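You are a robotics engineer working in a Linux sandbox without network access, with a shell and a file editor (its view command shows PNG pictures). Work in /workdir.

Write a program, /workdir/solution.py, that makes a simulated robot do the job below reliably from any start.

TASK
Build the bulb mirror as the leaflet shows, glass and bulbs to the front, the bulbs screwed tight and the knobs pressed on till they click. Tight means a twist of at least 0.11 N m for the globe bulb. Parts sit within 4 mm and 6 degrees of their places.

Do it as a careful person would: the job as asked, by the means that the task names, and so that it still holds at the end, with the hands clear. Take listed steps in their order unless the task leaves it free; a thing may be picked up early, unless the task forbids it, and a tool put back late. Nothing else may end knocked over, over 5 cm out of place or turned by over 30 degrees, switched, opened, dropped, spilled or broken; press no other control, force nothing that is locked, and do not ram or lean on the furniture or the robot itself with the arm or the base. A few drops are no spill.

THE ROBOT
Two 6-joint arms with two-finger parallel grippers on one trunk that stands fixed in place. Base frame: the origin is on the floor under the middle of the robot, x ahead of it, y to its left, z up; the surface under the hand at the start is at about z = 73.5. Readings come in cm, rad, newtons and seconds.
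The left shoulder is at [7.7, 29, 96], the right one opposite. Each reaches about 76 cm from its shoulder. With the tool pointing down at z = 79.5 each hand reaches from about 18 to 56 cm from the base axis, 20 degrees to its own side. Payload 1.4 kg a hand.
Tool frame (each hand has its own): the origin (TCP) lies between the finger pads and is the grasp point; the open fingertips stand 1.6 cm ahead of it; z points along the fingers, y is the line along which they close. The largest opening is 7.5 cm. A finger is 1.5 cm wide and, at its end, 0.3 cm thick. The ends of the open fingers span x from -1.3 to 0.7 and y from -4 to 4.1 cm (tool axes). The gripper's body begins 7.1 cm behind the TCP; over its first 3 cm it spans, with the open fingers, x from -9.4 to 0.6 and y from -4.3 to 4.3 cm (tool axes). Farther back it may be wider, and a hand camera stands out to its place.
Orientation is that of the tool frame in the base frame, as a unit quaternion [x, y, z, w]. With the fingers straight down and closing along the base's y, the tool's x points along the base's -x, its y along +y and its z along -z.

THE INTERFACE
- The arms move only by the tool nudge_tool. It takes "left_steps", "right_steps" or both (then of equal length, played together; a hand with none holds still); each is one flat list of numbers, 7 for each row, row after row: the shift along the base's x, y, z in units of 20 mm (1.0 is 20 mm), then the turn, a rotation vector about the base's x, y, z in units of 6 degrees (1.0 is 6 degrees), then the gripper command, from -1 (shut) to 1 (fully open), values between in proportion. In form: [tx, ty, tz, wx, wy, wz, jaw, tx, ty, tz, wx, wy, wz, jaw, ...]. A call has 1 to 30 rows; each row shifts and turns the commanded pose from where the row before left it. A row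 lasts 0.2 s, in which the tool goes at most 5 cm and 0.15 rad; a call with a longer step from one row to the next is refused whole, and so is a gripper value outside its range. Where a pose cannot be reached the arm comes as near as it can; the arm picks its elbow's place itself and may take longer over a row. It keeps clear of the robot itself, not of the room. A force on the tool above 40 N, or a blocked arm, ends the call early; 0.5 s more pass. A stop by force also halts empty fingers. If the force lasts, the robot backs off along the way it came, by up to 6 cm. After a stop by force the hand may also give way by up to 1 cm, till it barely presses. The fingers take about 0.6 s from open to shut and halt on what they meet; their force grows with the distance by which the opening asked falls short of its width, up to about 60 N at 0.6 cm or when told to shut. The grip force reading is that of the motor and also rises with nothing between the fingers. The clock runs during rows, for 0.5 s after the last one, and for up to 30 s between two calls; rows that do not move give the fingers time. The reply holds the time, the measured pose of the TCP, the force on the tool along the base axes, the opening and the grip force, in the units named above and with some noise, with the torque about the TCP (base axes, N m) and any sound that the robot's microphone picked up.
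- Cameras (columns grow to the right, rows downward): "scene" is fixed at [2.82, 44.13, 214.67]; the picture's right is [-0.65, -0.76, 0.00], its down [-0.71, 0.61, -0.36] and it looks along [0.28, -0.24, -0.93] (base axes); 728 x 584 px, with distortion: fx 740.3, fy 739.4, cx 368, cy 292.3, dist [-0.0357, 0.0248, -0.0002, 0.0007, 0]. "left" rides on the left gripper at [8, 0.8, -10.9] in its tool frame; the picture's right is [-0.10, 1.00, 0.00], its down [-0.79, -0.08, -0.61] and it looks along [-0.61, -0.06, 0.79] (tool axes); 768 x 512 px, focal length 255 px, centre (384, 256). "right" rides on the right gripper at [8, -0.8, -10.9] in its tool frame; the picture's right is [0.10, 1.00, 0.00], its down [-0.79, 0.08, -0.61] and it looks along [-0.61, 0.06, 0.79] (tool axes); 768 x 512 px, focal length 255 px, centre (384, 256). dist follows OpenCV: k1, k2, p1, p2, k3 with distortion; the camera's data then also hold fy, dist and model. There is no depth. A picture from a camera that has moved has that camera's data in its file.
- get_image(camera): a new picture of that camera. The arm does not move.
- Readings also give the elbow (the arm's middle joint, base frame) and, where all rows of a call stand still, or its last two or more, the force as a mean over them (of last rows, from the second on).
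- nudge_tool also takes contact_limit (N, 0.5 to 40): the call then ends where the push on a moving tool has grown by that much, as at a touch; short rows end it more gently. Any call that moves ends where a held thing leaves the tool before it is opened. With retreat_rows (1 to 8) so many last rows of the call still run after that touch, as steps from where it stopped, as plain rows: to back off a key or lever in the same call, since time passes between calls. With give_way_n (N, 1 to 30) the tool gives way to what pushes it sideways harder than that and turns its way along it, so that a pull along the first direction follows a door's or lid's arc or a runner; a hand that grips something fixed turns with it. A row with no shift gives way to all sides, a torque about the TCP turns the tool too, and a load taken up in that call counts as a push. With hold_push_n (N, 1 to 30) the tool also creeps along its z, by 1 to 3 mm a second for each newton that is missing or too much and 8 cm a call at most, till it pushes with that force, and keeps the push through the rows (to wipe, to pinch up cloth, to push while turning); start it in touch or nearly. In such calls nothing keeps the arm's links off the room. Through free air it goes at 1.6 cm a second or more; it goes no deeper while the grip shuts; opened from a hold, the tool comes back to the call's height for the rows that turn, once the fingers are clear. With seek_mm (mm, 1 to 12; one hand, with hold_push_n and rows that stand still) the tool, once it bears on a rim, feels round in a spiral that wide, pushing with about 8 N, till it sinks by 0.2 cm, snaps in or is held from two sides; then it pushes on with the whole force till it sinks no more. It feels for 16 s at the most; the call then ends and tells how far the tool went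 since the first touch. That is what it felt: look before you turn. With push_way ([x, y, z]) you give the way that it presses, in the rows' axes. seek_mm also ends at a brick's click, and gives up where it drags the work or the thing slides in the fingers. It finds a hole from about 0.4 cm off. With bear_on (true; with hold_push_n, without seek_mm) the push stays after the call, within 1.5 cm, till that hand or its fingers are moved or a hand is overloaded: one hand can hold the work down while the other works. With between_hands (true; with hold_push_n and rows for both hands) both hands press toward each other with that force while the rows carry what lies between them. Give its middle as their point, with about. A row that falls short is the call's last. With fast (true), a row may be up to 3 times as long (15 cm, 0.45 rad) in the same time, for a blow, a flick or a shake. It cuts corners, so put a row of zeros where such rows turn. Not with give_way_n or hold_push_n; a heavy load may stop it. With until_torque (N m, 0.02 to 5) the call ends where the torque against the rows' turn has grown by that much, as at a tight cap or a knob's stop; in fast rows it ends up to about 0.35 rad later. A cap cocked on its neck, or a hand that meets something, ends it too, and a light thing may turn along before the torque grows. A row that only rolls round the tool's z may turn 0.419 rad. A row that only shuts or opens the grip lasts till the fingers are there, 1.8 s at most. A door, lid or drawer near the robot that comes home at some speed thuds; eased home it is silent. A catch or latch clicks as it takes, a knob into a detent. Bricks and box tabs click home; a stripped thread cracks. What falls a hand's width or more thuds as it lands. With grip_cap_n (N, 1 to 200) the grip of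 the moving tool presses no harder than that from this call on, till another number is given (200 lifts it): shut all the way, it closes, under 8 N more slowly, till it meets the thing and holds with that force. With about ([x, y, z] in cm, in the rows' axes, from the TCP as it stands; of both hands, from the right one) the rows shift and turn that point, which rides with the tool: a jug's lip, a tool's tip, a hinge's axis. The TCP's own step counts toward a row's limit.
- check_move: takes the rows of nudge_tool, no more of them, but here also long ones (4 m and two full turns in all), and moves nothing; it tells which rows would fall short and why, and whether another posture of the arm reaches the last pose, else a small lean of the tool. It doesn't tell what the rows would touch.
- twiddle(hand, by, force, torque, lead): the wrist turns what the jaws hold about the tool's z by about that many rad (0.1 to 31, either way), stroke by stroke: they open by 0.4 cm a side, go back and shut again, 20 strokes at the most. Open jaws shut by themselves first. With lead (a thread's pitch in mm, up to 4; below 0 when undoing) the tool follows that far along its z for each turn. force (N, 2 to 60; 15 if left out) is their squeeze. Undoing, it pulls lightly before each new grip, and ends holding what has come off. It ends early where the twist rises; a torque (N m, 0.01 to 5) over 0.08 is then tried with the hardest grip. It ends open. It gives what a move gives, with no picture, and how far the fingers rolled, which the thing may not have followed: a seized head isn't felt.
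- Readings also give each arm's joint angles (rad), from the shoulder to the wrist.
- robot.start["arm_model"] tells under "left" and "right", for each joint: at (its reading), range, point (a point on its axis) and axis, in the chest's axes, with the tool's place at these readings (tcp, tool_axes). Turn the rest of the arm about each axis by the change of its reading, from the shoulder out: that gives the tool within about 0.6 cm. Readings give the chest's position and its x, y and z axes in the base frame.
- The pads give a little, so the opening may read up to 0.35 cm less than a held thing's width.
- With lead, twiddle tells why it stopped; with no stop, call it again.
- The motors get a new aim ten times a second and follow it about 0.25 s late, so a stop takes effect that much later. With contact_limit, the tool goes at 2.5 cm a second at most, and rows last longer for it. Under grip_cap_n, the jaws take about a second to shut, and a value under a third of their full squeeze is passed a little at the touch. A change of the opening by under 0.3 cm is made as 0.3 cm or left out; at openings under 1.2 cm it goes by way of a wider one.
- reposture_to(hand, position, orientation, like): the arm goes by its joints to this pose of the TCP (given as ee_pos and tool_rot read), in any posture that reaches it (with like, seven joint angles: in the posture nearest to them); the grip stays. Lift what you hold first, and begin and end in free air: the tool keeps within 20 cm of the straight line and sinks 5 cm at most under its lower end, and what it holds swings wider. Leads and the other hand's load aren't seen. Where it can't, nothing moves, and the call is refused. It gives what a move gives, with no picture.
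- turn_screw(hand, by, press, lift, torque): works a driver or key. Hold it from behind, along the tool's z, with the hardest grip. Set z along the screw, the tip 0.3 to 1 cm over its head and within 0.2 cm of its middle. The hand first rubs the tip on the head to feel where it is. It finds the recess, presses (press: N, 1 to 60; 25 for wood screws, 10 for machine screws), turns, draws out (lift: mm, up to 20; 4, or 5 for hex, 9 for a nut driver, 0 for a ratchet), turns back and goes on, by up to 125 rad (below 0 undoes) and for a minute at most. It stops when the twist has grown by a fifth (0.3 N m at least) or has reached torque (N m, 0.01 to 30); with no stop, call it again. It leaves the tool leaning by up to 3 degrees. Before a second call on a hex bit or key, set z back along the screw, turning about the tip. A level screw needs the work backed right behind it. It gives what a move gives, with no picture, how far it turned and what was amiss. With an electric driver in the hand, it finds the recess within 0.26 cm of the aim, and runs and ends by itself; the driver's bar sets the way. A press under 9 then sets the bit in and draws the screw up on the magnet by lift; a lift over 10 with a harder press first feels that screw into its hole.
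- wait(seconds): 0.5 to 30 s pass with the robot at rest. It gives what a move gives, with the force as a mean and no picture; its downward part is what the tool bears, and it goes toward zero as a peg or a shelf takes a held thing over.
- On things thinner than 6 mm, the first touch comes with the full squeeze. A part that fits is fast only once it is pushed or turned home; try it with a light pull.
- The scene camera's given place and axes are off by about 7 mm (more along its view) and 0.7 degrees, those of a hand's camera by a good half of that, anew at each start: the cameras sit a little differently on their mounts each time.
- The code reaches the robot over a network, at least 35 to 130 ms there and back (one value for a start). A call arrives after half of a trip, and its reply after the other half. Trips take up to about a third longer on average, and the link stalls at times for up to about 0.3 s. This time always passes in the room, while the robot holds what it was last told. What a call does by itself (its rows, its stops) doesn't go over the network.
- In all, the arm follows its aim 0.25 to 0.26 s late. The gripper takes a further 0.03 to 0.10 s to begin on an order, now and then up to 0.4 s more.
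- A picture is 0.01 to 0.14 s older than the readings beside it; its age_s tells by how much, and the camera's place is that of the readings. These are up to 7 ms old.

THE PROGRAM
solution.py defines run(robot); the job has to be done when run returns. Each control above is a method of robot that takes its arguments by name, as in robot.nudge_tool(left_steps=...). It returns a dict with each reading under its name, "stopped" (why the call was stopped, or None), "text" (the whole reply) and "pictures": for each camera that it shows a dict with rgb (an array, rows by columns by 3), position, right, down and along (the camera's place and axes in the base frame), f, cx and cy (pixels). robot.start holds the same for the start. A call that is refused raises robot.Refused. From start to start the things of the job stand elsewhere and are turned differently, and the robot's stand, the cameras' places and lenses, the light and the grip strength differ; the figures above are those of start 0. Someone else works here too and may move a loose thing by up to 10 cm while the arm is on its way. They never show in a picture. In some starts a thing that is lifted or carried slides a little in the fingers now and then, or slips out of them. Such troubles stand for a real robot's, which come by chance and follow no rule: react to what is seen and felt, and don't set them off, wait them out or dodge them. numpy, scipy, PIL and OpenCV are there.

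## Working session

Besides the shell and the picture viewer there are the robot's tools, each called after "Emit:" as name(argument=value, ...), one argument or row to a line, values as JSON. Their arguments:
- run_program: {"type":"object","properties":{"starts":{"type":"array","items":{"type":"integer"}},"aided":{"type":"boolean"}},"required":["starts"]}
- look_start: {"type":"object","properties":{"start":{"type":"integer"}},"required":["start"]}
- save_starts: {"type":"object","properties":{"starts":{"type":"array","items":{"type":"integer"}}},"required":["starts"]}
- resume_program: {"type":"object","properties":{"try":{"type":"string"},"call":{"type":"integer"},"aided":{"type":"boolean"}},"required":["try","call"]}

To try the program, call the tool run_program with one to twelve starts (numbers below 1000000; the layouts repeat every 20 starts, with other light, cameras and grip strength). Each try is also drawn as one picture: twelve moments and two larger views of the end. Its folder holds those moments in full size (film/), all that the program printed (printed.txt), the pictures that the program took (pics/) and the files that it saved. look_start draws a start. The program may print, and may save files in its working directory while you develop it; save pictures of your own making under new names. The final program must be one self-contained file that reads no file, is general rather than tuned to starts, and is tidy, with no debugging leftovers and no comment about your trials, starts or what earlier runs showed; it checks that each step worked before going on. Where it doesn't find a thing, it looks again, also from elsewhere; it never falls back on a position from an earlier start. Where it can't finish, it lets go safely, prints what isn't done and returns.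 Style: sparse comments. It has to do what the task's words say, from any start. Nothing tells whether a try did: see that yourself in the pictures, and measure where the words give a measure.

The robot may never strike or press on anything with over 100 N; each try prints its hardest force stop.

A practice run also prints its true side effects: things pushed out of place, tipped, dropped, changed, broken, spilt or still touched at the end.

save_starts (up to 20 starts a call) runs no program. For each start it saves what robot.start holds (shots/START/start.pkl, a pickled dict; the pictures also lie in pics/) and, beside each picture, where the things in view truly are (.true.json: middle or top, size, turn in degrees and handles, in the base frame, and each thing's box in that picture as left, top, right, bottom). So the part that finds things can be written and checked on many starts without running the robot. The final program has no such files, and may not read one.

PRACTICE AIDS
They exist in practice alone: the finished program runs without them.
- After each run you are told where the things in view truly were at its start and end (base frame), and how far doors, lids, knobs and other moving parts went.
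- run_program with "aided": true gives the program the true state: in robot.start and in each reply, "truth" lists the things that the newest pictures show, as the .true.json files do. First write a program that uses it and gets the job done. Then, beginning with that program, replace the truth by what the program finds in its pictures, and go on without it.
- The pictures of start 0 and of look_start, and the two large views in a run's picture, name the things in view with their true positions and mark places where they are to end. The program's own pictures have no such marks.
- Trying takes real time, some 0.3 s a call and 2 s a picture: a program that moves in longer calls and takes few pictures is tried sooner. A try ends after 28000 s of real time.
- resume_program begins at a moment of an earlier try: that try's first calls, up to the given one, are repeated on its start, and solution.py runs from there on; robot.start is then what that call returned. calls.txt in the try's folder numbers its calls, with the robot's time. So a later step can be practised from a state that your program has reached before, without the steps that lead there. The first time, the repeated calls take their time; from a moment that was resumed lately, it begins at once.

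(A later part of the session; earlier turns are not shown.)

View /workdir/v/a.png

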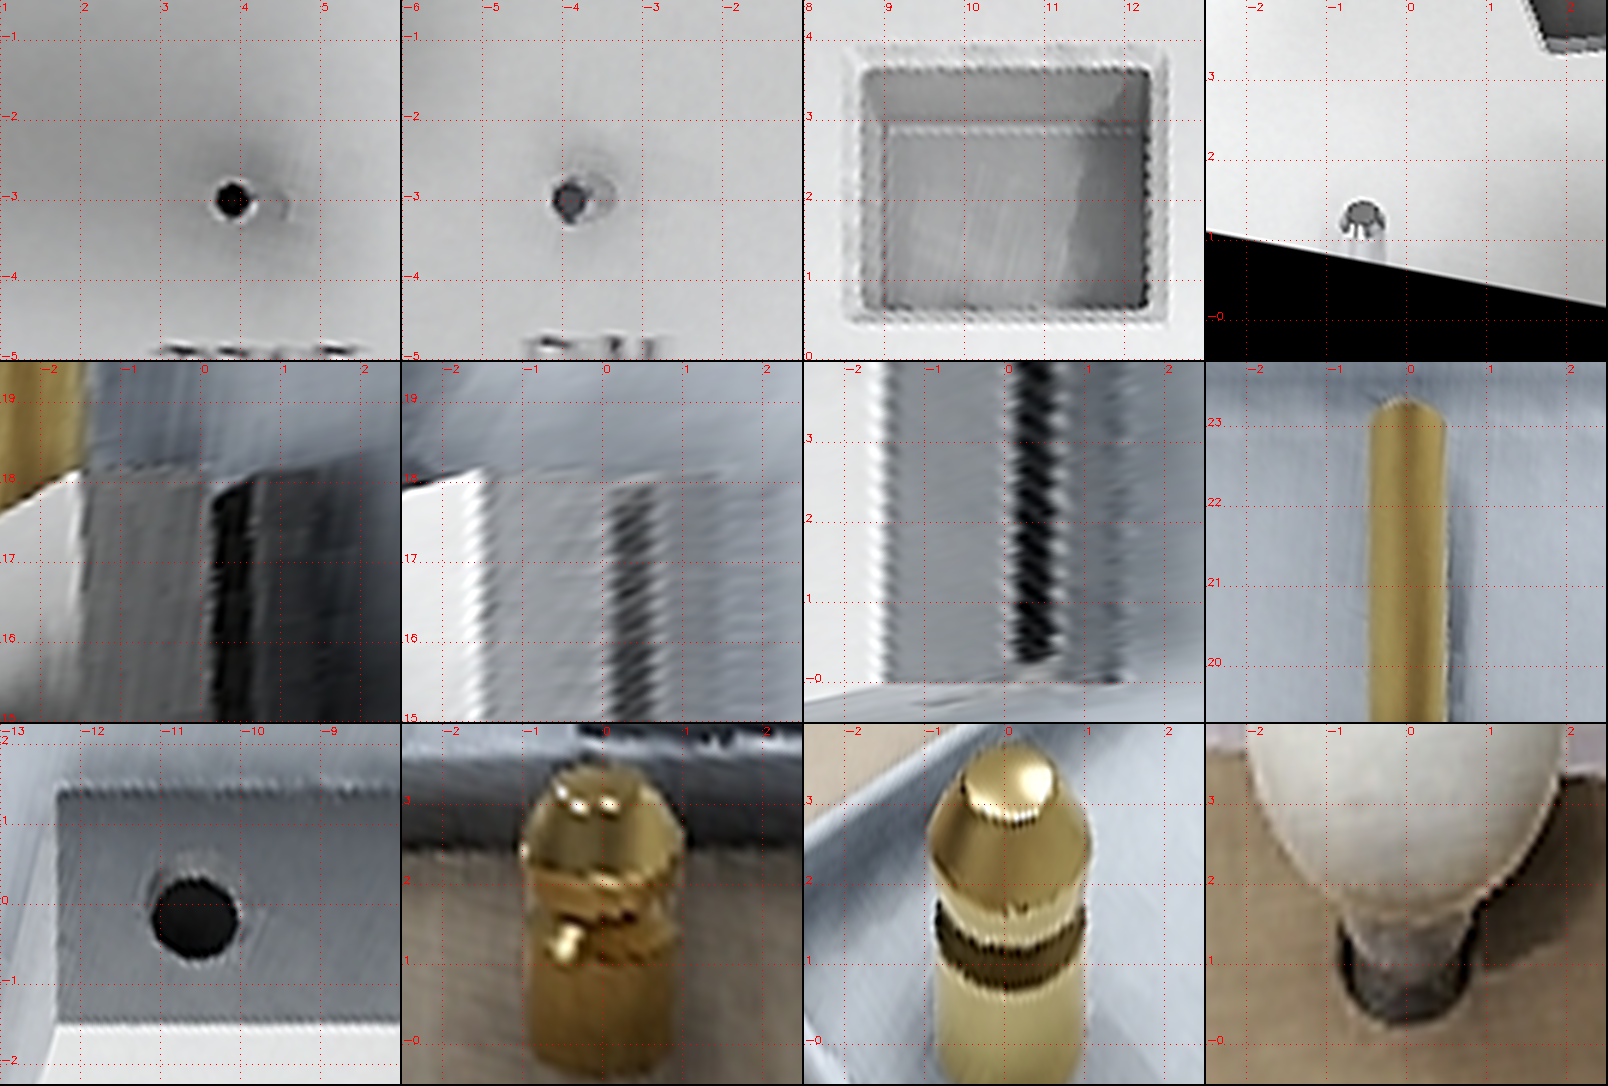

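```bash
cd /workdir; ls; ls dev runs; wc -l dev/*.py; cat dev/base0.py
```

```text
dev
pics
runs
shots
solution.py
start0
v
dev:
S.pkl
S2.pkl
ba.py
ba2.py
base0.py
crops.py
e1.py
e2.py
e3.py
fing.pkl
fing.py
kfit.py
kin.py
last.sh
mont.py
ortho.py
ov0.py
shape0.py
t.py
vis0.py

runs:
002_start0
003_start0
004_start15
004_start2
004_start5
004_start9
005_start8
006_start8
   55 dev/ba.py
   59 dev/ba2.py
   91 dev/base0.py
    9 dev/crops.py
   13 dev/e1.py
   35 dev/e2.py
   28 dev/e3.py
   64 dev/fing.py
   42 dev/kfit.py
   20 dev/kin.py
   14 dev/mont.py
   13 dev/ortho.py
   26 dev/ov0.py
   81 dev/shape0.py
   11 dev/t.py
   30 dev/vis0.py
  591 total
import pickle
import numpy as np, cv2
from scipy.spatial.transform import Rotation as Rot
np.set_printoptions(precision=3,suppress=True,linewidth=200)
def rx(a): c,s=np.cos(a),np.sin(a); return np.array([[1,0,0],[0,c,-s],[0,s,c]])
def ry(a): c,s=np.cos(a),np.sin(a); return np.array([[c,0,s],[0,1,0],[-s,0,c]])
def rz(a): c,s=np.cos(a),np.sin(a); return np.array([[c,-s,0],[s,c,0],[0,0,1]])
def expm(w): return cv2.Rodrigues(np.asarray(w,float))[0]
def logm(R): return Rot.from_matrix(R).as_rotvec()
def pose(R=None,p=(0,0,0)):
    T=np.eye(4)
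    if R is not None: T[:3,:3]=R
    T[:3,3]=p; return T
def inv(T): return pose(T[:3,:3].T,-T[:3,:3].T@T[:3,3])
D=np.pi/180
R0=np.array([[0,0,1.],[0,1,0],[-1,0,0]])
SIDE={'left':1,'right':-1}
LO=np.array([-2.583,-1.536,0.035,-1.536,0.035,-2.059]); HI=np.array([3.019,2.059,3.054,1.536,3.107,2.059])
L1=26.4; L2=np.hypot(24.5,6); A2=np.arctan2(6,24.5)
def chain(h,q):
    s=SIDE[h]
    T1=pose(rz(-s*q[0]),(6,30*s,96))
    T2=T1@pose(ry(q[1]),(2,0,0))
    T3=T2@pose(ry(q[2]-np.pi/2),(0,0,L1))
    T4=T3@pose(ry(q[3]),(24.5,0,6))
    T5=T4@pose(rz(s*(q[4]-np.pi/2)),(7.4,0,0))
    T6=T5@pose(rx(-s*q[5]))
    return [T1,T2,T3,T4,T5,T6,T6@pose(R0,(16.63,0,-4.4))]
def fk(h,q): return chain(h,q)[-1]
def ik(h,T):
    s=SIDE[h]; R=T[:3,:3]
    W=T[:3,3]-16.63*R[:,2]-4.4*R[:,0]-(6,30*s,96)
    a=np.arctan2(W[1],W[0]); M=rz(-a)@R@R0.T
    phi=np.arcsin(np.clip(M[1,0],-1,1)); th=np.arctan2(-M[2,0],M[0,0]); psi=np.arctan2(-M[1,2],M[1,1])
    x=np.hypot(W[0],W[1])-2-7.4*np.cos(th); z=W[2]+7.4*np.sin(th); d=np.hypot(x,z)
    if d>L1+L2-1e-6 or d<3: return None
    q2=np.pi/2-np.arctan2(z,x)-np.arccos((L1*L1+d*d-L2*L2)/(2*L1*d))
    q3=np.pi-np.arccos((L1*L1+L2*L2-d*d)/(2*L1*L2))+A2
    q4=th-q2-q3+np.pi/2
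    return np.array([-s*a,q2,q3,(q4+np.pi)%(2*np.pi)-np.pi,s*phi+np.pi/2,-s*psi])
def margin(q): return -9 if q is None else min((q-LO).min(),(HI-q).min())
DOWN=np.diag([-1.,1,-1])
def tool(p,yaw=0,pitch=0,roll=0): return pose(rz(yaw*D)@ry(-pitch*D)@DOWN@rz(roll*D),p)
class Bot:
    def __init__(s,robot):
        s.robot=robot; s.r=robot.start; s.log=[]; s.n=0
        s.cmd={h:s.T(h) for h in SIDE}; s.jaw={h:1. for h in SIDE}
    def q(s,h): return np.delete(s.r[h+'_joint angles'],2)
    def T(s,h): return pose(Rot.from_quat(s.r[h+'_tool_rot']).as_matrix(),s.r[h+'_ee_pos'])
    def note(s,kind,r,**k):
        s.log.append(dict(kind=kind,r={a:b for a,b in r.items() if a!='pictures'},cmd={h:s.cmd[h].copy() for h in SIDE},**k))
    def save(s): pickle.dump(s.log,open('log.pkl','wb'))
    def path(s,h,Ts,jaw=None,**k):
        if jaw is not None: s.jaw[h]=jaw
        for i in range(0,len(Ts),30):
            rows=[]
            for T in Ts[i:i+30]:
                c=s.cmd[h]
                rows+=list((T[:3,3]-c[:3,3])/2)+list(logm(T[:3,:3]@c[:3,:3].T)/D/6)+[s.jaw[h]]; s.cmd[h]=T
            s.r=s.robot.nudge_tool(**{h+'_steps':[float(x) for x in rows]},**k); s.note('move',s.r,h=h)
            ex=[l for l in s.r['text'].split('\n') if not l.startswith(('time_s','left_','right_','chest','left joints','right joints','stops so far'))]
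            if ex or s.r['stopped']: print('   !',s.r['stopped'],ex)
            if 'commanded pose is now' in s.r['text']: s.cmd[h]=s.T(h)
            if s.r['stopped']: break
        return s.r
    def line(s,h,T,step=2.5,rstep=0.12,**k):
        c=s.cmd[h]; d=T[:3,3]-c[:3,3]; w=logm(T[:3,:3]@c[:3,:3].T)
        n=int(max(np.linalg.norm(d)/step,np.linalg.norm(w)/rstep))+1
        return s.path(h,[pose(expm(w*i/n)@c[:3,:3],c[:3,3]+d*i/n) for i in range(1,n+1)],**k)
    def jmove(s,h,T,**k):
        a=ik(h,s.cmd[h]); b=ik(h,T)
        if margin(b)<0: print('UNREACH',T[:3,3],b); return None
        Ts=[fk(h,a+(b-a)*i/100) for i in range(1,101)]; out=[]; c=s.cmd[h]
        for i,t in enumerate(Ts):
            if np.linalg.norm(t[:3,3]-c[:3,3])>3 or np.linalg.norm(logm(t[:3,:3]@c[:3,:3].T))>0.1 or i==99: out.append(t); c=t
        return s.path(h,out,**k)
    def err(s,h):
        T=s.T(h); c=s.cmd[h]
        return T[:3,3]-c[:3,3],logm(T[:3,:3]@c[:3,:3].T)/D
    def show(s,h,tag=''):
        e=s.err(h); print(tag,h,s.r['time_s'],s.r[h+'_ee_pos'],'e',*e,'F',s.r[h+'_force'],s.r[h+'_torque'],'gap',s.r[h+'_finger_gap'],s.r[h+'_grip_force'])
    def pic(s,c,tag=''):
        r=s.robot.get_image(camera=c); p=r['pictures'][c]; s.n+=1
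        cv2.imwrite(f'p{s.n:03d}.png',p['rgb'][:,:,::-1])
        s.note('pic',r,cam=c,n=s.n,tag=tag,data={a:b for a,b in p.items() if a!='rgb'},state={a:b for a,b in s.r.items() if a not in('pictures','truth','text')})
        s.truth=r.get('truth'); return p
    def grip(s,h,gap,**k):
        return s.path(h,[s.cmd[h]],jaw=gap/3.75-1,**k)
def jacobian(h,q):
    C=chain(h,q); s=SIDE[h]; ax=np.array([C[0][:3,2]*-s,C[1][:3,1],C[2][:3,1],C[3][:3,1],C[4][:3,2]*s,C[5][:3,0]*-s])
    return np.vstack([np.cross(ax,C[6][:3,3]-np.array([c[:3,3] for c in C[:6]])).T,ax.T])
```

```bash
cd /workdir; cat dev/vis0.py dev/shape0.py
```

```text
F=254.8; CX,CY=383.5,255.5
def unit(v): v=np.asarray(v,float); return v/np.maximum(np.linalg.norm(v,axis=-1,keepdims=True),1e-12)
def apply(T,P): return np.asarray(P)@T[:3,:3].T+T[:3,3]
def twist(T,d): return pose(expm(d[3:])@T[:3,:3],T[:3,3]+d[:3])
def nominal_mount(h):
    s=SIDE[h]; a=unit([-0.609,-0.06*s,0.791]); r=unit([-0.0975*s,0.995,0]); r=unit(r-a*(a@r))
    return pose(np.array([r,np.cross(a,r),a]).T,(8.02,0.8*s,-10.96))
def project(Tc,P):
    X=(P-Tc[:3,3])@Tc[:3,:3]; z=np.maximum(X[...,2:],0.5)
    return X[...,:2]/z*F+(CX,CY),X[...,2]
def ray(Tc,uv):
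    uv=np.asarray(uv,float); return unit(np.concatenate([(uv-(CX,CY))/F,np.ones(uv.shape[:-1]+(1,))],-1))@Tc[:3,:3].T
def prep(rgb): return cv2.GaussianBlur(np.sqrt(rgb.astype(np.float32)+8)*16,(0,0),0.6)
def sample(img,uv):
    uv=np.asarray(uv,np.float32); sh=uv.shape[:-1]; n=int(np.prod(sh)); m=np.zeros((n//1000+1)*1000*2,np.float32); m[:2*n]=uv.ravel()
    o=cv2.remap(img,m.reshape(-1,1000,2),None,cv2.INTER_LINEAR,borderMode=cv2.BORDER_REPLICATE)
    return o.reshape((-1,)+img.shape[2:])[:n].reshape(sh+img.shape[2:])
def normals(Tc,P,Tn):
    m=np.cross(P-Tc[:3,3],Tn)@Tc[:3,:3]; return unit(m[:,:2])
def peaks(img,uv,n,R,pol=None,along=(-2,-1,0,1,2)):
    s=np.arange(-R-1,R+1.01,0.5); t=np.stack([-n[:,1],n[:,0]],1)
    pr=sample(img,uv[:,None,None]+s[None,:,None,None]*n[:,None,None]+np.array(along)[None,None,:,None]*t[:,None,None]).mean(2)
    d=pr[:,2:]-pr[:,:-2]; lum=d.mean(2); g=np.sqrt(lum**2+4*((d-lum[...,None])**2).mean(2))
    if pol is not None: g=np.where(lum*pol[:,None]<0,0,g)
    a,b,c=g[:,:-2],g[:,1:-1],g[:,2:]
    pk=(b>=a)&(b>c); off=s[2:-2]+0.25*(a-c)/np.minimum(a-2*b+c,-1e-6)*pk
    return off,b*pk
def choose(off,st,pred,sig,sat=12,floor=1.5):
    sc=st/(st+sat)*(st>floor)*np.exp(-0.5*((off-pred[:,None])/sig)**2); k=sc.argmax(1); i=np.arange(len(k))
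    return off[i,k],sc[i,k]
X,Y,Z=np.eye(3)
class Shape:
    def __init__(s): s.E=[]; s.H=[]; s.boxes=[]; s.balls=[]; s.tags=[]
    def line(s,a,b,n1,n2=None,tag='',w=1.,trim=0.15):
        a,b=np.array(a,float),np.array(b,float); L=np.linalg.norm(b-a); n=int(L/0.37+0.513)+1; t=(b-a)/L
        for u in trim+(L-2*trim)*(np.arange(n)+0.5)/n: s.E.append(np.r_[a+t*u,t,n1,n1 if n2 is None else n2,w,L/n]); s.tags.append(tag)
    def ring(s,c,ax,r,n1,n2=None,tag='',w=1.,n=20):
        ax=np.array(ax,float); u=unit(np.cross(ax,X if abs(ax[0])<0.9 else Y)); v=np.cross(ax,u); n2=n1 if n2 is None else n2
        for a in np.arange(n)*2*np.pi/n:
            e=u*np.cos(a)+v*np.sin(a); s.E.append(np.r_[c+e*r,np.cross(ax,e),e*n1[0]+ax*n1[1],e*n2[0]+ax*n2[1],w,6.28*r/n]); s.tags.append(tag)
    def cone(s,c,ax,r0,h0,r1,h1,tag='',w=1.):
        L=np.hypot(h1-h0,r1-r0); n=int(L/0.3+0.513)+1
        for t in (np.arange(n)+0.5)/n*0.8+0.1: s.H.append((np.r_[np.array(c,float)+np.array(ax)*(h0+(h1-h0)*t),ax,r0+(r1-r0)*t,(r0-r1)/(h1-h0),w,L/n],tag))
    def box(s,lo,hi,tag='',skip=(),wb=1.):
        lo,hi=np.array(lo,float),np.array(hi,float); s.boxes.append((lo,hi)); I=np.eye(3)
        for k in range(3):
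            i,j=(k+1)%3,(k+2)%3
            for si in(-1,1):
                for sj in(-1,1):
                    if (i,si) in skip or (j,sj) in skip: continue
                    a=lo.copy(); a[i]=(lo,hi)[si>0][i]; a[j]=(lo,hi)[sj>0][j]; b=a.copy(); b[k]=hi[k]; s.line(a,b,I[i]*si,I[j]*sj,tag)
    def done(s):
        s.E=np.array(s.E).reshape(-1,14); s.Ht=[t for _,t in s.H]; s.H=np.array([h for h,_ in s.H]).reshape(-1,10); return s
    def edges(s,c):
        E=s.E; v=unit(c-E[:,:3]); f1,f2=(v*E[:,6:9]).sum(1),(v*E[:,9:12]).sum(1)
        P=[E[:,:3]]; Tn=[E[:,3:6]]; W=[E[:,12]*(np.maximum(f1,f2)>0.08)]; S=[E[:,13]]; tags=list(s.tags)
        if len(s.H):
            H=s.H; ax=H[:,3:6]; d=c-H[:,:3]; hc=(d*ax).sum(1); rad=d-hc[:,None]*ax; rho=np.linalg.norm(rad,axis=1)+1e-9; u=rad/rho[:,None]
            cs=(H[:,6]-H[:,7]*hc)/rho; ok=abs(cs)<0.9; cs=np.clip(cs,-1,1)
            for sg in(-1,1):
                e=u*cs[:,None]+np.cross(ax,u)*(sg*np.sqrt(1-cs**2))[:,None]
                P.append(H[:,:3]+e*H[:,6:7]); Tn.append(unit(ax-e*H[:,7:8])); W.append(H[:,8]*ok); S.append(H[:,9]); tags+=s.Ht
        for o,r in s.balls:
            d=np.linalg.norm(c-o); a=(c-o)/d; u=unit(np.cross(a,(0.3,0.5,0.81))); t=np.arange(32)[:,None]*np.pi/16; e=u*np.cos(t)+np.cross(a,u)*np.sin(t)
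            P.append(o+a*r*r/d+e*r*np.sqrt(1-(r/d)**2)); Tn.append(np.cross(a,e)); W.append(np.ones(32)); S.append(np.full(32,r*0.2)); tags+=['ball']*32
        return np.vstack(P),np.vstack(Tn),np.concatenate(W),np.concatenate(S),np.array(tags)
    def hides(s,c,P,pad):
        d=P-c; L=np.linalg.norm(d,axis=1); d=d/L[:,None]; d=np.where(abs(d)<1e-9,1e-9,d); out=np.zeros(len(P),bool)
        for lo,hi in s.boxes:
            a,b=(lo-pad-c)/d,(hi+pad-c)/d; t0,t1=np.minimum(a,b).max(1),np.maximum(a,b).min(1); out|=(t0<t1)&(t1>0)&(t0<L-max(0.1,4*pad))
        for o,r in s.balls:
            t=d@(o-c); out|=(((o-c)**2).sum()-t*t<(r+pad)**2)&(t<L-0.1)&(t>0)
        return out
DIM=dict(bh=3.0,px=10.5,py=2.0,pw=1.85,pd=1.55,pz=0.15,sx=3.5,sy=-2.5,sr=0.3,
  dep=1.5,pl=18.0,s1=7.0,s2=14.5,sor=1.1,sir=0.72,siz=0.2,str=0.4,sty=0.,rs=3.7,rh=10.5,rhr=0.55,rhy=0.,g0=0.3,g1=0.9,br=2.0,bz=4.35,kr=1.25,kg=1.0,kh=1.8)
def socket(s,c,d):
    s.ring(c,-Y,d['sor'],(0,1),(1,0),'so',0.7); s.ring(c+Y*d['siz'],-Y,d['sir'],(0,1),None,'si',0.7,16)
    s.boxes.append((c+(-0.95,0.3,-0.95),c+(0.95,1.3,0.95)))
def shapes(d):
    b=Shape(); b.box((-14.5,-6,0),(14.5,6,d['bh']),'base',skip=[(2,-1)])
    for sx in(-1,1):
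        c=np.array([sx*d['px'],d['py'],d['bh']-d['pz']]); k=[c+(i*d['pw'],j*d['pd'],0) for i,j in((-1,-1),(1,-1),(1,1),(-1,1))]
        for i in range(4): b.line(k[i],k[(i+1)%4],Z,None,'pocket',trim=0.3)
    b.boxes=[(np.array([-14.5,-6,0]),np.array([14.5,6,d['bh']-0.5]))]
    p=Shape(); t=d['dep']; p.box((-1.8,-t,0),(1.8,t,d['pl']),'post',skip=[(1,1)]); p.cone((0,d['sty'],0),Z,d['str'],d['pl'],d['str'],22.8,'stud')
    for z in(d['s1'],d['s2']): socket(p,np.array([0,t-4.3,z]),d)
    r=Shape(); r.box((-12.3,-t,-1.8),(12.3,t,1.8),'rail',skip=[(1,1)])
    for sx in(-1,1):
        socket(r,np.array([sx*d['rs'],t-4.3,0]),d)
        for sz in(-1,1): r.ring(np.array([sx*d['rh'],d['rhy'],sz*1.8]),Z*sz,d['rhr'],(0,1),None,'hole',n=12)
    u=Shape(); u.balls.append((Z*d['bz'],d['br']))
    k=Shape(); k.ring(Z*d['kh'],Z,d['kg'],(0,1),None,'kg'); k.cone((0,0,0),Z,d['kr'],0,d['kr'],1.6,'kr')
    return dict(base=b.done(),post=p.done(),rail=r.done(),bulb=u.done(),knob=k.done())
LIE=rx(-np.pi/2)
def from_truth(t,d=DIM):
    n=t['name'].split()[-1]; c=np.array(t['centre']); R=rz(t['yaw']*D)
    if n=='base': return n,pose(R,(c[0],c[1],73.5))
    if n=='post': return n,pose(R@LIE,np.r_[c[:2],73.9+d['dep']]-R@Y*11.55)
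    if n=='rail': return n,pose(R@LIE,np.r_[c[:2],73.9+d['dep']])
    if n=='bulb': return n,pose(None,(c[0],c[1],74.08))
    if n=='knob': return n,pose(None,(c[0],c[1],73.9))
    if n=='finial': return n,pose(None,(c[0],c[1],t['foot_top_z'][0]))
    return n,pose(R,c)
def hand_mask(h,M,gap):
    m=np.zeros((512,768),np.uint8); g=gap/2
    for sg in(-1,1):
        for P in ([(0.7,0,1.6),(0.7,0.3,1.6),(-1.3,0,1.6),(0.7,0.67,-1.4),(0.7,0,-1.4),(-3.2,0,-1.4)],[(0.7,0.67,-1.4),(0.7,0,-1.4),(-3.2,0,-1.4),(0.7,2.4,-5.1),(0.7,2.5,-7.3),(0.7,0,-7.3),(-8,0,-6)]):
            P=(np.array(P)+(0,g,0))*(1,sg,1); cv2.fillConvexPoly(m,cv2.convexHull(project(M,P)[0].astype(np.int32)),1)
    P=np.array([(0.9,-4.5,-6.5),(0.9,4.5,-6.5),(0.9,-4.5,-10),(0.9,4.5,-10),(-2,-3,-16),(-2,3,-16)]); cv2.fillConvexPoly(m,cv2.convexHull(project(M,P)[0].astype(np.int32)),1)
    m=cv2.dilate(m,np.ones((9,9))); m[:4]=m[-4:]=1; m[:,:4]=m[:,-4:]=1
    return m
```

View /workdir/start0/pics/000_scene.png

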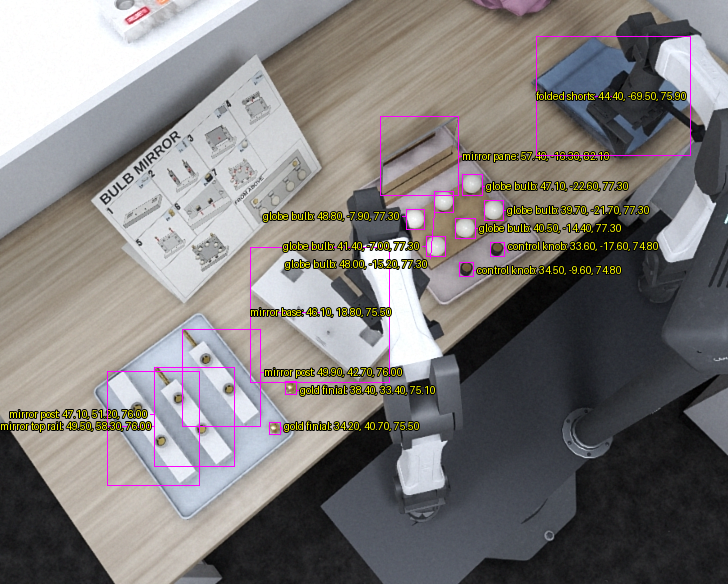

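```bash
cd /workdir; cat dev/e2.py dev/ba.py dev/kfit.py dev/fing.py; cat dev/mont.py dev/crops.py dev/last.sh; ls runs/004_start2 | head -80 | tr '\n' ' '
```

```text
def run(robot):
    b=Bot(robot); rng=np.random.default_rng(int(abs(robot.start['left_ee_pos'][0])*100))
    tr=robot.start['truth']; bc=[t for t in tr if t['name']=='mirror base'][0]['centre']
    px=[t for t in tr if t['name']=='mirror pane'][0]['centre']
    park={'left':tool((30,45,100),0,10),'right':tool((30,-45,100),0,10)}
    for h in SIDE: b.jmove(h,park[h])
    HP=np.array([(0,4,2),(0,-4,2),(1,6,-6),(1,-6,-6),(-9,6,-6),(-9,-6,-6),(10,0,-11),(10,0,-14),(-4,0,-17)])
    def safe(h,q):
        T=fk(h,q); P=HP@T[:3,:3].T+T[:3,3]
        if P[:,2].min()<83 or P[:,0].max()>px[0]+8: return False
        if ((P[:,1]<px[1]+13)&(P[:,0]>px[0]-4)&(P[:,2]<94)).any(): return False
        if ((P[:,0]<20)&(P[:,2]<95)).any(): return False
        return SIDE[h]*P[:,1].min()>-20 and SIDE[h]*P[:,1].max()>-20
    for h in SIDE:
        b.jmove(h,tool((40,25*SIDE[h],105),0,75))
        for g in (7.5,5,2.5,0):
            b.grip(h,g); b.pic(h,'fing')
        b.grip(h,7.5)
        b.jmove(h,park[h])
        n=0
        while n<16:
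            tg=np.array([bc[0],bc[1]+SIDE[h]*rng.uniform(0,18),76])+rng.normal(size=3)*(2,2,0)
            T=tool((0,0,0),rng.uniform(-90,90),rng.uniform(-10,70),rng.uniform(-70,70)*(n%2))
            d=T[:3,:3]@(-0.35,0,0.94); T[:3,3]=tg-d*rng.uniform(18,34)-T[:3,:3]@(8,0,-10.9)
            q=ik(h,T)
            if margin(q)<0.08: continue
            a=ik(h,b.cmd[h])
            if not all(safe(h,a+(q-a)*t) for t in np.linspace(0.1,1,20)): continue
            b.jmove(h,T); b.pic(h,'cal'); n+=1
            if n%4==0:
                sg=rng.choice([-1,1],6)*0.03
                for k in(1,-1):
                    b.path(h,[fk(h,q+k*sg),fk(h,q+k*sg),T]); b.pic(h,'hys')
        b.jmove(h,park[h])
    b.save()
for f in('base0','vis0','shape0'): exec(open(f'/workdir/dev/{f}.py').read())
import glob,json,sys
_,_,MD=pickle.load(open('dev/fing.pkl','rb'))
runs=sorted(glob.glob('runs/004_start*'))+['runs/003_start0']; S=[]
for r in runs:
    i=int(r.split('start')[1]); log=pickle.load(open(r+'/log.pkl','rb')); tr={}
    for t in json.load(open(f'shots/{i}/pics/000_scene.true.json'))['things']+[t for e in log for t in e['r'].get('truth') or []]: tr[(t['name'],round(t['centre'][0]),round(t['centre'][1]))]=t
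    objs=[from_truth(t) for t in tr.values()]; objs=[[n,T,T.copy()] for n,T in objs if n in('base','post','rail','bulb','knob')]
    V=[]
    for e in log:
        if e['kind']!='pic' or e['tag']=='fing' or e['cam']=='scene': continue
        h=e['cam']; st=e['state']; q=np.delete(st[h+'_joint angles'],2); M=twist(nominal_mount(h),MD[i,h]); d=e['data']
        Tr=pose(np.array([d['right'],d['down'],d['along']]).T,d['position'])@inv(nominal_mount(h))
        V.append(dict(h=h,q=q,qc=ik(h,e['cmd'][h]),M=M,Tr=fk(h,q),T=fk(h,q)@M,n=e['n'],tag=e['tag'],file=f"{r}/p{e['n']:03d}.png",gap=7.5,st=st))
    S.append(dict(i=i,objs=objs,V=V))
def visible(v,objs,SH,j):
    n,T=objs[j][:2]; c=v['T'][:3,3]; P,Tn,W,Sp,tags=SH[n].edges(apply(inv(T),c)); Pw=apply(T,P); Tw=Tn@T[:3,:3].T
    uv,z=project(v['T'],Pw); ok=(W>0)&(z>2)&(uv[:,0]>0)&(uv[:,0]<767)&(uv[:,1]>0)&(uv[:,1]<511)&(z<60)
    ok[ok]=v['mask'][uv[ok,1].astype(int),uv[ok,0].astype(int)]==0
    for k,o in enumerate(objs):
        if ok.any() and not(k==j and n=='bulb'): Ti=inv(o[1]); ok[ok]=~SH[o[0]].hides(apply(Ti,c),apply(Ti,Pw[ok]),-0.05 if k==j else 0.1)
    px=np.linalg.norm(project(v['T'],Pw+Tw*Sp[:,None])[0]-uv,axis=1)
    return ok,Pw[ok],Tw[ok],(W*np.minimum(1,px/4))[ok],tags[ok]
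def jac(Tc,P,n):
    Xc=(P-Tc[:3,3])@Tc[:3,:3]; g=np.c_[n,-(n*Xc[:,:2]).sum(1)/Xc[:,2]]*F/Xc[:,2:]
    return g@Tc[:3,:3].T
def load(v): v['img']=prep(cv2.imread(v['file'])[:,:,::-1]); v['mask']=hand_mask(v['h'],v['M'],v['gap'])
def camfit(v,objs,SH,use):
    best=None; T0=v['T']
    L=[visible(v,objs,SH,j) for j in range(len(objs))]; P=np.vstack([l[1] for l in L]); Tn=np.vstack([l[2] for l in L]); W=np.concatenate([l[3]*np.isin(l[4],use) for l in L])
    P,Tn,W=P[W>0],Tn[W>0],W[W>0]
    if len(P)<30: v['sc']=0; return
    uv,_=project(T0,P); n=normals(T0,P,Tn); off,st=peaks(v['img'],uv,n,22); g=jac(T0,P,n); J=-np.c_[g,np.cross(P-T0[:3,3],g)]
    pri=np.diag(1/np.r_[[0.8]*3,[1.5*D]*3]**2); rng=np.random.default_rng(0)
    for t in range(12):
        x=rng.normal(size=6)*np.r_[[0.4]*3,[0.8*D]*3]*(t>0)
        for sig in(8,6,4,3,2,2,1.5,1,1):
            o,w=choose(off,st,J@x,sig); w=w*W/sig**2/4; x=np.linalg.solve(J.T@(J*w[:,None])+pri,J.T@(w*o))
        sc=(choose(off,st,J@x,1)[1]*W).sum()/W.sum()
        if best is None or sc>best[0]: best=sc,x
    v['T']=twist(T0,best[1]); v['sc']=best[0]
def draw(v,objs,SH,k=2):
    im=cv2.resize(cv2.imread(v['file']),None,fx=k,fy=k,interpolation=cv2.INTER_CUBIC)
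    for j in range(len(objs)):
        for u in project(v['T'],visible(v,objs,SH,j)[1])[0]: cv2.circle(im,(int((u[0]+.5)*k),int((u[1]+.5)*k)),1,(0,0,255),-1)
    return im
if __name__=='__main__':
    SH=shapes(DIM)
    for s in S:
        for v in s['V']:
            load(v)
            for k in range(2): camfit(v,s['objs'],SH,['base','rail','post','ball','kg'])
            del v['img'],v['mask']
        print(s['i'],np.array([v['sc'] for v in s['V']]).round(2))
    pickle.dump(S,open('dev/S.pkl','wb'))
exec(open('dev/ba.py').read().split("if __name__")[0])
from scipy.optimize import least_squares
S,d=pickle.load(open('dev/S2.pkl','rb'))
np.set_printoptions(precision=2)
def grav(h,q):
    C=chain(h,q); ax=[C[0][:3,2]*-SIDE[h],C[1][:3,1],C[2][:3,1],C[3][:3,1],C[4][:3,2]*SIDE[h],C[5][:3,0]*-SIDE[h]]
    ms=[(1,1.2,(0,0,13)),(2,0.9,(12,0,5)),(3,0.45,(6,0,3)),(4,0.35,(3,0,0)),(5,0.7,(8,0,-0.5))]; t=np.zeros(6)
    for k,m,c in ms:
        p=apply(C[k],c)
        for j in range(k+1): t[j]+=np.cross(p-C[j][:3,3],(0,0,-m*0.0981))@ax[j]
    return t
A=[]
for s in S:
    for h in SIDE:
        V=[v for v in s['V'] if v['h']==h and v['sc']>0.42 and v['sd'][:3].max()<0.06]
        for v in V: v['g']=grav(h,v['q'])
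        A.append((s['i'],h,V))
def model(x,h,v,terms):
    q=v['q']+x[:6]*D; M=v['M']; k=6; B=np.eye(4)
    if 'g' in terms: q=q+np.r_[0,x[k:k+4],0]*v['g']*D; k+=4
    if 'f' in terms: q=q+x[k:k+6]*(v['qc']-v['q']); k+=6
    if 'b' in terms: q=q+x[k:k+6]*D*np.tanh((v['qc']-v['q'])/0.002); k+=6
    if 'm' in terms: M=twist(M,x[k:k+6]*np.r_[1,1,1,D,D,D]); k+=6
    if 'B' in terms: B=pose(expm(np.r_[x[k+3:k+5],0]*D)); B[:3,3]=x[k:k+3]+np.array([6,30*SIDE[h],90])-B[:3,:3]@[6,30*SIDE[h],90]; k+=5
    if 's' in terms: q=q+x[k:k+6]*D*(v['q']-[0.5,0.5,1.6,0.8,1.57,0])
    return B@fk(h,q)@M
NP=dict(g=(4,0.5),f=(6,1),b=(6,0.5),m=(6,0.3),B=(5,0.5),s=(6,1))
for terms in ('','m','gm','gmf','gmb','gmbB','gmbs'):
    print('==',terms); tot=[]
    for i,h,V in A:
        pr=np.r_[[10]*6]
        for t in 'gfbmBs':
            if t in terms: pr=np.r_[pr,[NP[t][1]]*NP[t][0]]
        def res(x):
            r=[]
            for v in V:
                T=model(x,h,v,terms)@inv(v['M']); Tt=v['T']@inv(v['M']); r.append(np.r_[T[:3,3]-Tt[:3,3],logm(T[:3,:3]@Tt[:3,:3].T)/D])
            return np.array(r)
        o=least_squares(lambda x:np.r_[(res(x)/np.r_[[0.08]*3,[0.2]*3]).ravel(),x/pr],np.zeros(len(pr)),loss='soft_l1',max_nfev=15)
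        r=res(o.x); m=1.48*np.median(abs(r),axis=0); tot.append(m)
        if terms in('','gmb'): print(i,h[0],len(V),o.x,m)
    print('mean',np.mean(tot,0).round(3))
exec(open('/workdir/dev/base0.py').read()); exec(open('/workdir/dev/vis0.py').read())
from scipy.optimize import least_squares
import glob
M=nominal_mount('left'); M0=M.copy(); M0[1,3]+=0.41
def onx(a,x):
    r=ray(M0,a); o=M0[:3,3]; return o+r*(x-o[0])/r[0]
def ony(a,s,y):
    r=ray(M0,a); o=M0[:3,3]-(0,s*3.75,0); return o+r*(y-o[1])/r[1]
V=dict(a0=(0.6,-0.15,1.27),a1=(0.6,-0.6,-1.35),a2=(0.5,-2.35,-5.3),a3=(0.5,-2.35,-6.2),
 b0=(0.6,0.15,1.27),b1=(0.6,0.6,-1.35),b2=(0.4,2.35,-4.9),b3=(0.4,2.35,-6.2),b4=(0.4,2.35,-6.9),
 ai0=ony((315.5,250),-1,-0.0),ai1=ony((314,383),-1,-0.0),bi0=ony((440.3,240),1,0.0),bi1=ony((455,344),1,0.0),
 r0=onx((450,347.5),0.4)-(0,3.75,0),r1=onx((387,351.5),0.4)-(0,3.75,0),r2=onx((377,362),0.4)-(0,3.75,0),r3=onx((377,382),0.4)-(0,3.75,0),
 c0=onx((320,385.5),-0.3),c1=onx((372,383),-0.3))
for k in V: V[k]=np.array(V[k],float)
SEG=[('a0','a1',-1,8),('a1','a2',-1,14),('a2','a3',-1,3),('b1','b0',1,8),('b2','b1',1,14),('b3','b2',1,5),('b4','b3',1,3),('ai1','ai0',-1,14),('bi0','bi1',1,14),('r0','r1',1,8),('r2','r3',1,4),('c0','c1',0,6)]
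keys=list(V)
def pts(V,gap,h):
    P=[];Tn=[];ok=[]
    for a,b,s,n in SEG:
        t=(np.arange(n)+0.5)/n*0.86+0.07; P.append(V[a]+(V[b]-V[a])*t[:,None]+(0,s*gap/2,0)); Tn.append(np.tile(unit(V[b]-V[a]),(n,1)))
        ok+= [gap>7 or a in('a0','a1','a2','b1','b2','b3') or (gap>4 and a in('bi0','b4'))]*n
    m=np.array([1,SIDE[h],1]); return np.vstack(P)[ok]*m,np.vstack(Tn)[ok]*m*SIDE[h]
G={}
for i in range(20):
    d=pickle.load(open(f'shots/{i}/start.pkl','rb'))
    for h in SIDE: G[i,h]=[(prep(d['pictures'][h]['rgb']),7.5)]
for r in glob.glob('runs/004_start*'):
    i=int(r.split('start')[1])
    for e in pickle.load(open(r+'/log.pkl','rb')):
        if e['kind']=='pic' and e['tag']=='fing': G[i,e['cam']].append((prep(cv2.imread(f"{r}/p{e['n']:03d}.png")[:,:,::-1]),e['state'][e['cam']+'_finger_gap']))
print([g for _,g in G[2,'left']])
dl={}
for (i,h),L in G.items():
    img,gap=L[0]; P,Tn=pts(V,gap,h); Mh=nominal_mount(h); n=normals(Mh,P,Tn)
    g=np.array(np.meshgrid(*[np.arange(-0.9,0.91,0.075)]*3)).reshape(3,-1).T
    uv,_=project(Mh,P[None]-g[:,None]); lum=img.mean(2)
    sc=np.tanh((sample(lum,uv+2*n)-sample(lum,uv-2*n))/20).mean(1)
    sc=abs(sc); k=(sc-0.05*(g**2).sum(1)).argmax(); dl[i,h]=np.r_[g[k],0,0,0]
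GK=list(G)
for sig in (3,2,1.5,1,0.8):
    obs={}
    for k in GK:
        obs[k]=[]
        for img,gap in G[k]:
            P,Tn=pts(V,gap,k[1]); Mh=twist(nominal_mount(k[1]),dl[k]); uv,_=project(Mh,P); n=normals(Mh,P,Tn)
            o,w=choose(*peaks(img,uv,n,7),np.zeros(len(uv)),sig); obs[k].append((gap,uv+o[:,None]*n,n,np.sqrt(w)))
    v0=np.concatenate([V[k] for k in keys])
    def rk(Vv,k,d):
        Mh=twist(nominal_mount(k[1]),d)
        return np.concatenate([((project(Mh,pts(Vv,gap,k[1])[0])[0]-m)*n).sum(1)*w/0.6 for gap,m,n,w in obs[k]]+[d[:3]/0.25,d[3:]/(0.25*D)])
    for it in range(2):
        nv=len(v0); H=np.zeros((nv+6*len(GK),)*2); gr=np.zeros(len(H)); v=np.concatenate([V[k] for k in keys]); un=lambda v:dict(zip(keys,v.reshape(-1,3))); rr=[]
        for j,k in enumerate(GK):
            r=rk(un(v),k,dl[k]); J=np.array([(rk(un(v+1e-4*e),k,dl[k])-r)/1e-4 for e in np.eye(nv)]+[(rk(un(v),k,dl[k]+1e-5*e)-r)/1e-5 for e in np.eye(6)]).T
            ix=np.r_[np.arange(nv),nv+6*j+np.arange(6)]; H[np.ix_(ix,ix)]+=J.T@J; gr[ix]+=J.T@r; rr.append(r[:-6])
        H[np.arange(nv),np.arange(nv)]+=1/0.3**2
        x=-np.linalg.solve(H,gr); V=un(v+x[:nv])
        for j,k in enumerate(GK): dl[k]=dl[k]+x[nv+6*j:nv+6*j+6]
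    print(sig,np.concatenate(rr).std()*0.6,np.mean([o[3].mean() for k in GK for o in obs[k]]))
for k in keys: print(k,V[k])
a=np.array([dl[k] for k in GK]); print(a[0::2].mean(0),a[1::2].mean(0),a.std(0)*[1,1,1,1/D,1/D,1/D]); print(np.linalg.norm(a[:,:3],axis=1))
for k in GK:
    if len(G[k])>1: print(k,dl[k]*[1,1,1,1/D,1/D,1/D],[round(o[3].mean(),2) for o in obs[k]])
pickle.dump((V,SEG,dl),open('dev/fing.pkl','wb'))
import sys,cv2,numpy as np
# mont.py out cols scale crop(x0,y0,x1,y1 or -) rot files...
cols=int(sys.argv[1]); sc=float(sys.argv[2]); crop=sys.argv[3]
ims=[]
for f in sys.argv[4:]:
    im=cv2.imread(f)
    if crop!='-':
        x0,y0,x1,y1=map(int,crop.split(',')); im=im[y0:y1,x0:x1]
    im=cv2.resize(im,None,fx=sc,fy=sc,interpolation=cv2.INTER_CUBIC if sc>1 else cv2.INTER_AREA)
    cv2.putText(im,f.split('/')[-1][:-4],(4,14),0,0.5,(0,0,255),1); ims.append(im)
H=max(i.shape[0] for i in ims); W=max(i.shape[1] for i in ims)
ims=[cv2.copyMakeBorder(i,0,H-i.shape[0],0,W-i.shape[1],0) for i in ims]
while len(ims)%cols: ims.append(ims[0]*0)
cv2.imwrite('/workdir/v/a.png',np.vstack([np.hstack(ims[k:k+cols]) for k in range(0,len(ims),cols)]))
import sys,cv2,numpy as np
# crops.py cols outsize file:cx,cy,half ...
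cols=int(sys.argv[1]); S=int(sys.argv[2]); ims=[]
for a in sys.argv[3:]:
    f,c=a.split(':'); x,y,h=map(int,c.split(',')); im=cv2.imread(f)
    im=cv2.copyMakeBorder(im,300,300,300,300,0)[y-h+300:y+h+300,x-h+300:x+h+300]
    im=cv2.resize(im,(S,S),interpolation=cv2.INTER_CUBIC); cv2.putText(im,f.split('/')[-1][:-4],(4,14),0,0.5,(0,0,255),1); ims.append(im)
while len(ims)%cols: ims.append(ims[0]*0)
cv2.imwrite('/workdir/v/a.png',np.vstack([np.hstack(ims[k:k+cols]) for k in range(0,len(ims),cols)]))
#!/bin/bash
# last.sh : newest run prefix
ls -d /workdir/runs/* | tail -1 | sed 's/_start.*//'
calls.txt film film.png log.pkl p001.png p002.png p003.png p004.png p005.png p006.png p007.png p008.png p009.png p010.png p011.png p012.png p013.png p014.png p015.png p016.png p017.png p018.png p019.png p020.png p021.png p022.png p023.png p024.png p025.png p026.png p027.png p028.png p029.png p030.png p031.png p032.png p033.png p034.png p035.png p036.png p037.png p038.png p039.png p040.png p041.png p042.png p043.png p044.png p045.png p046.png p047.png p048.png p049.png p050.png p051.png p052.png p053.png p054.png p055.png p056.png pics printed.txt solution.py 
```

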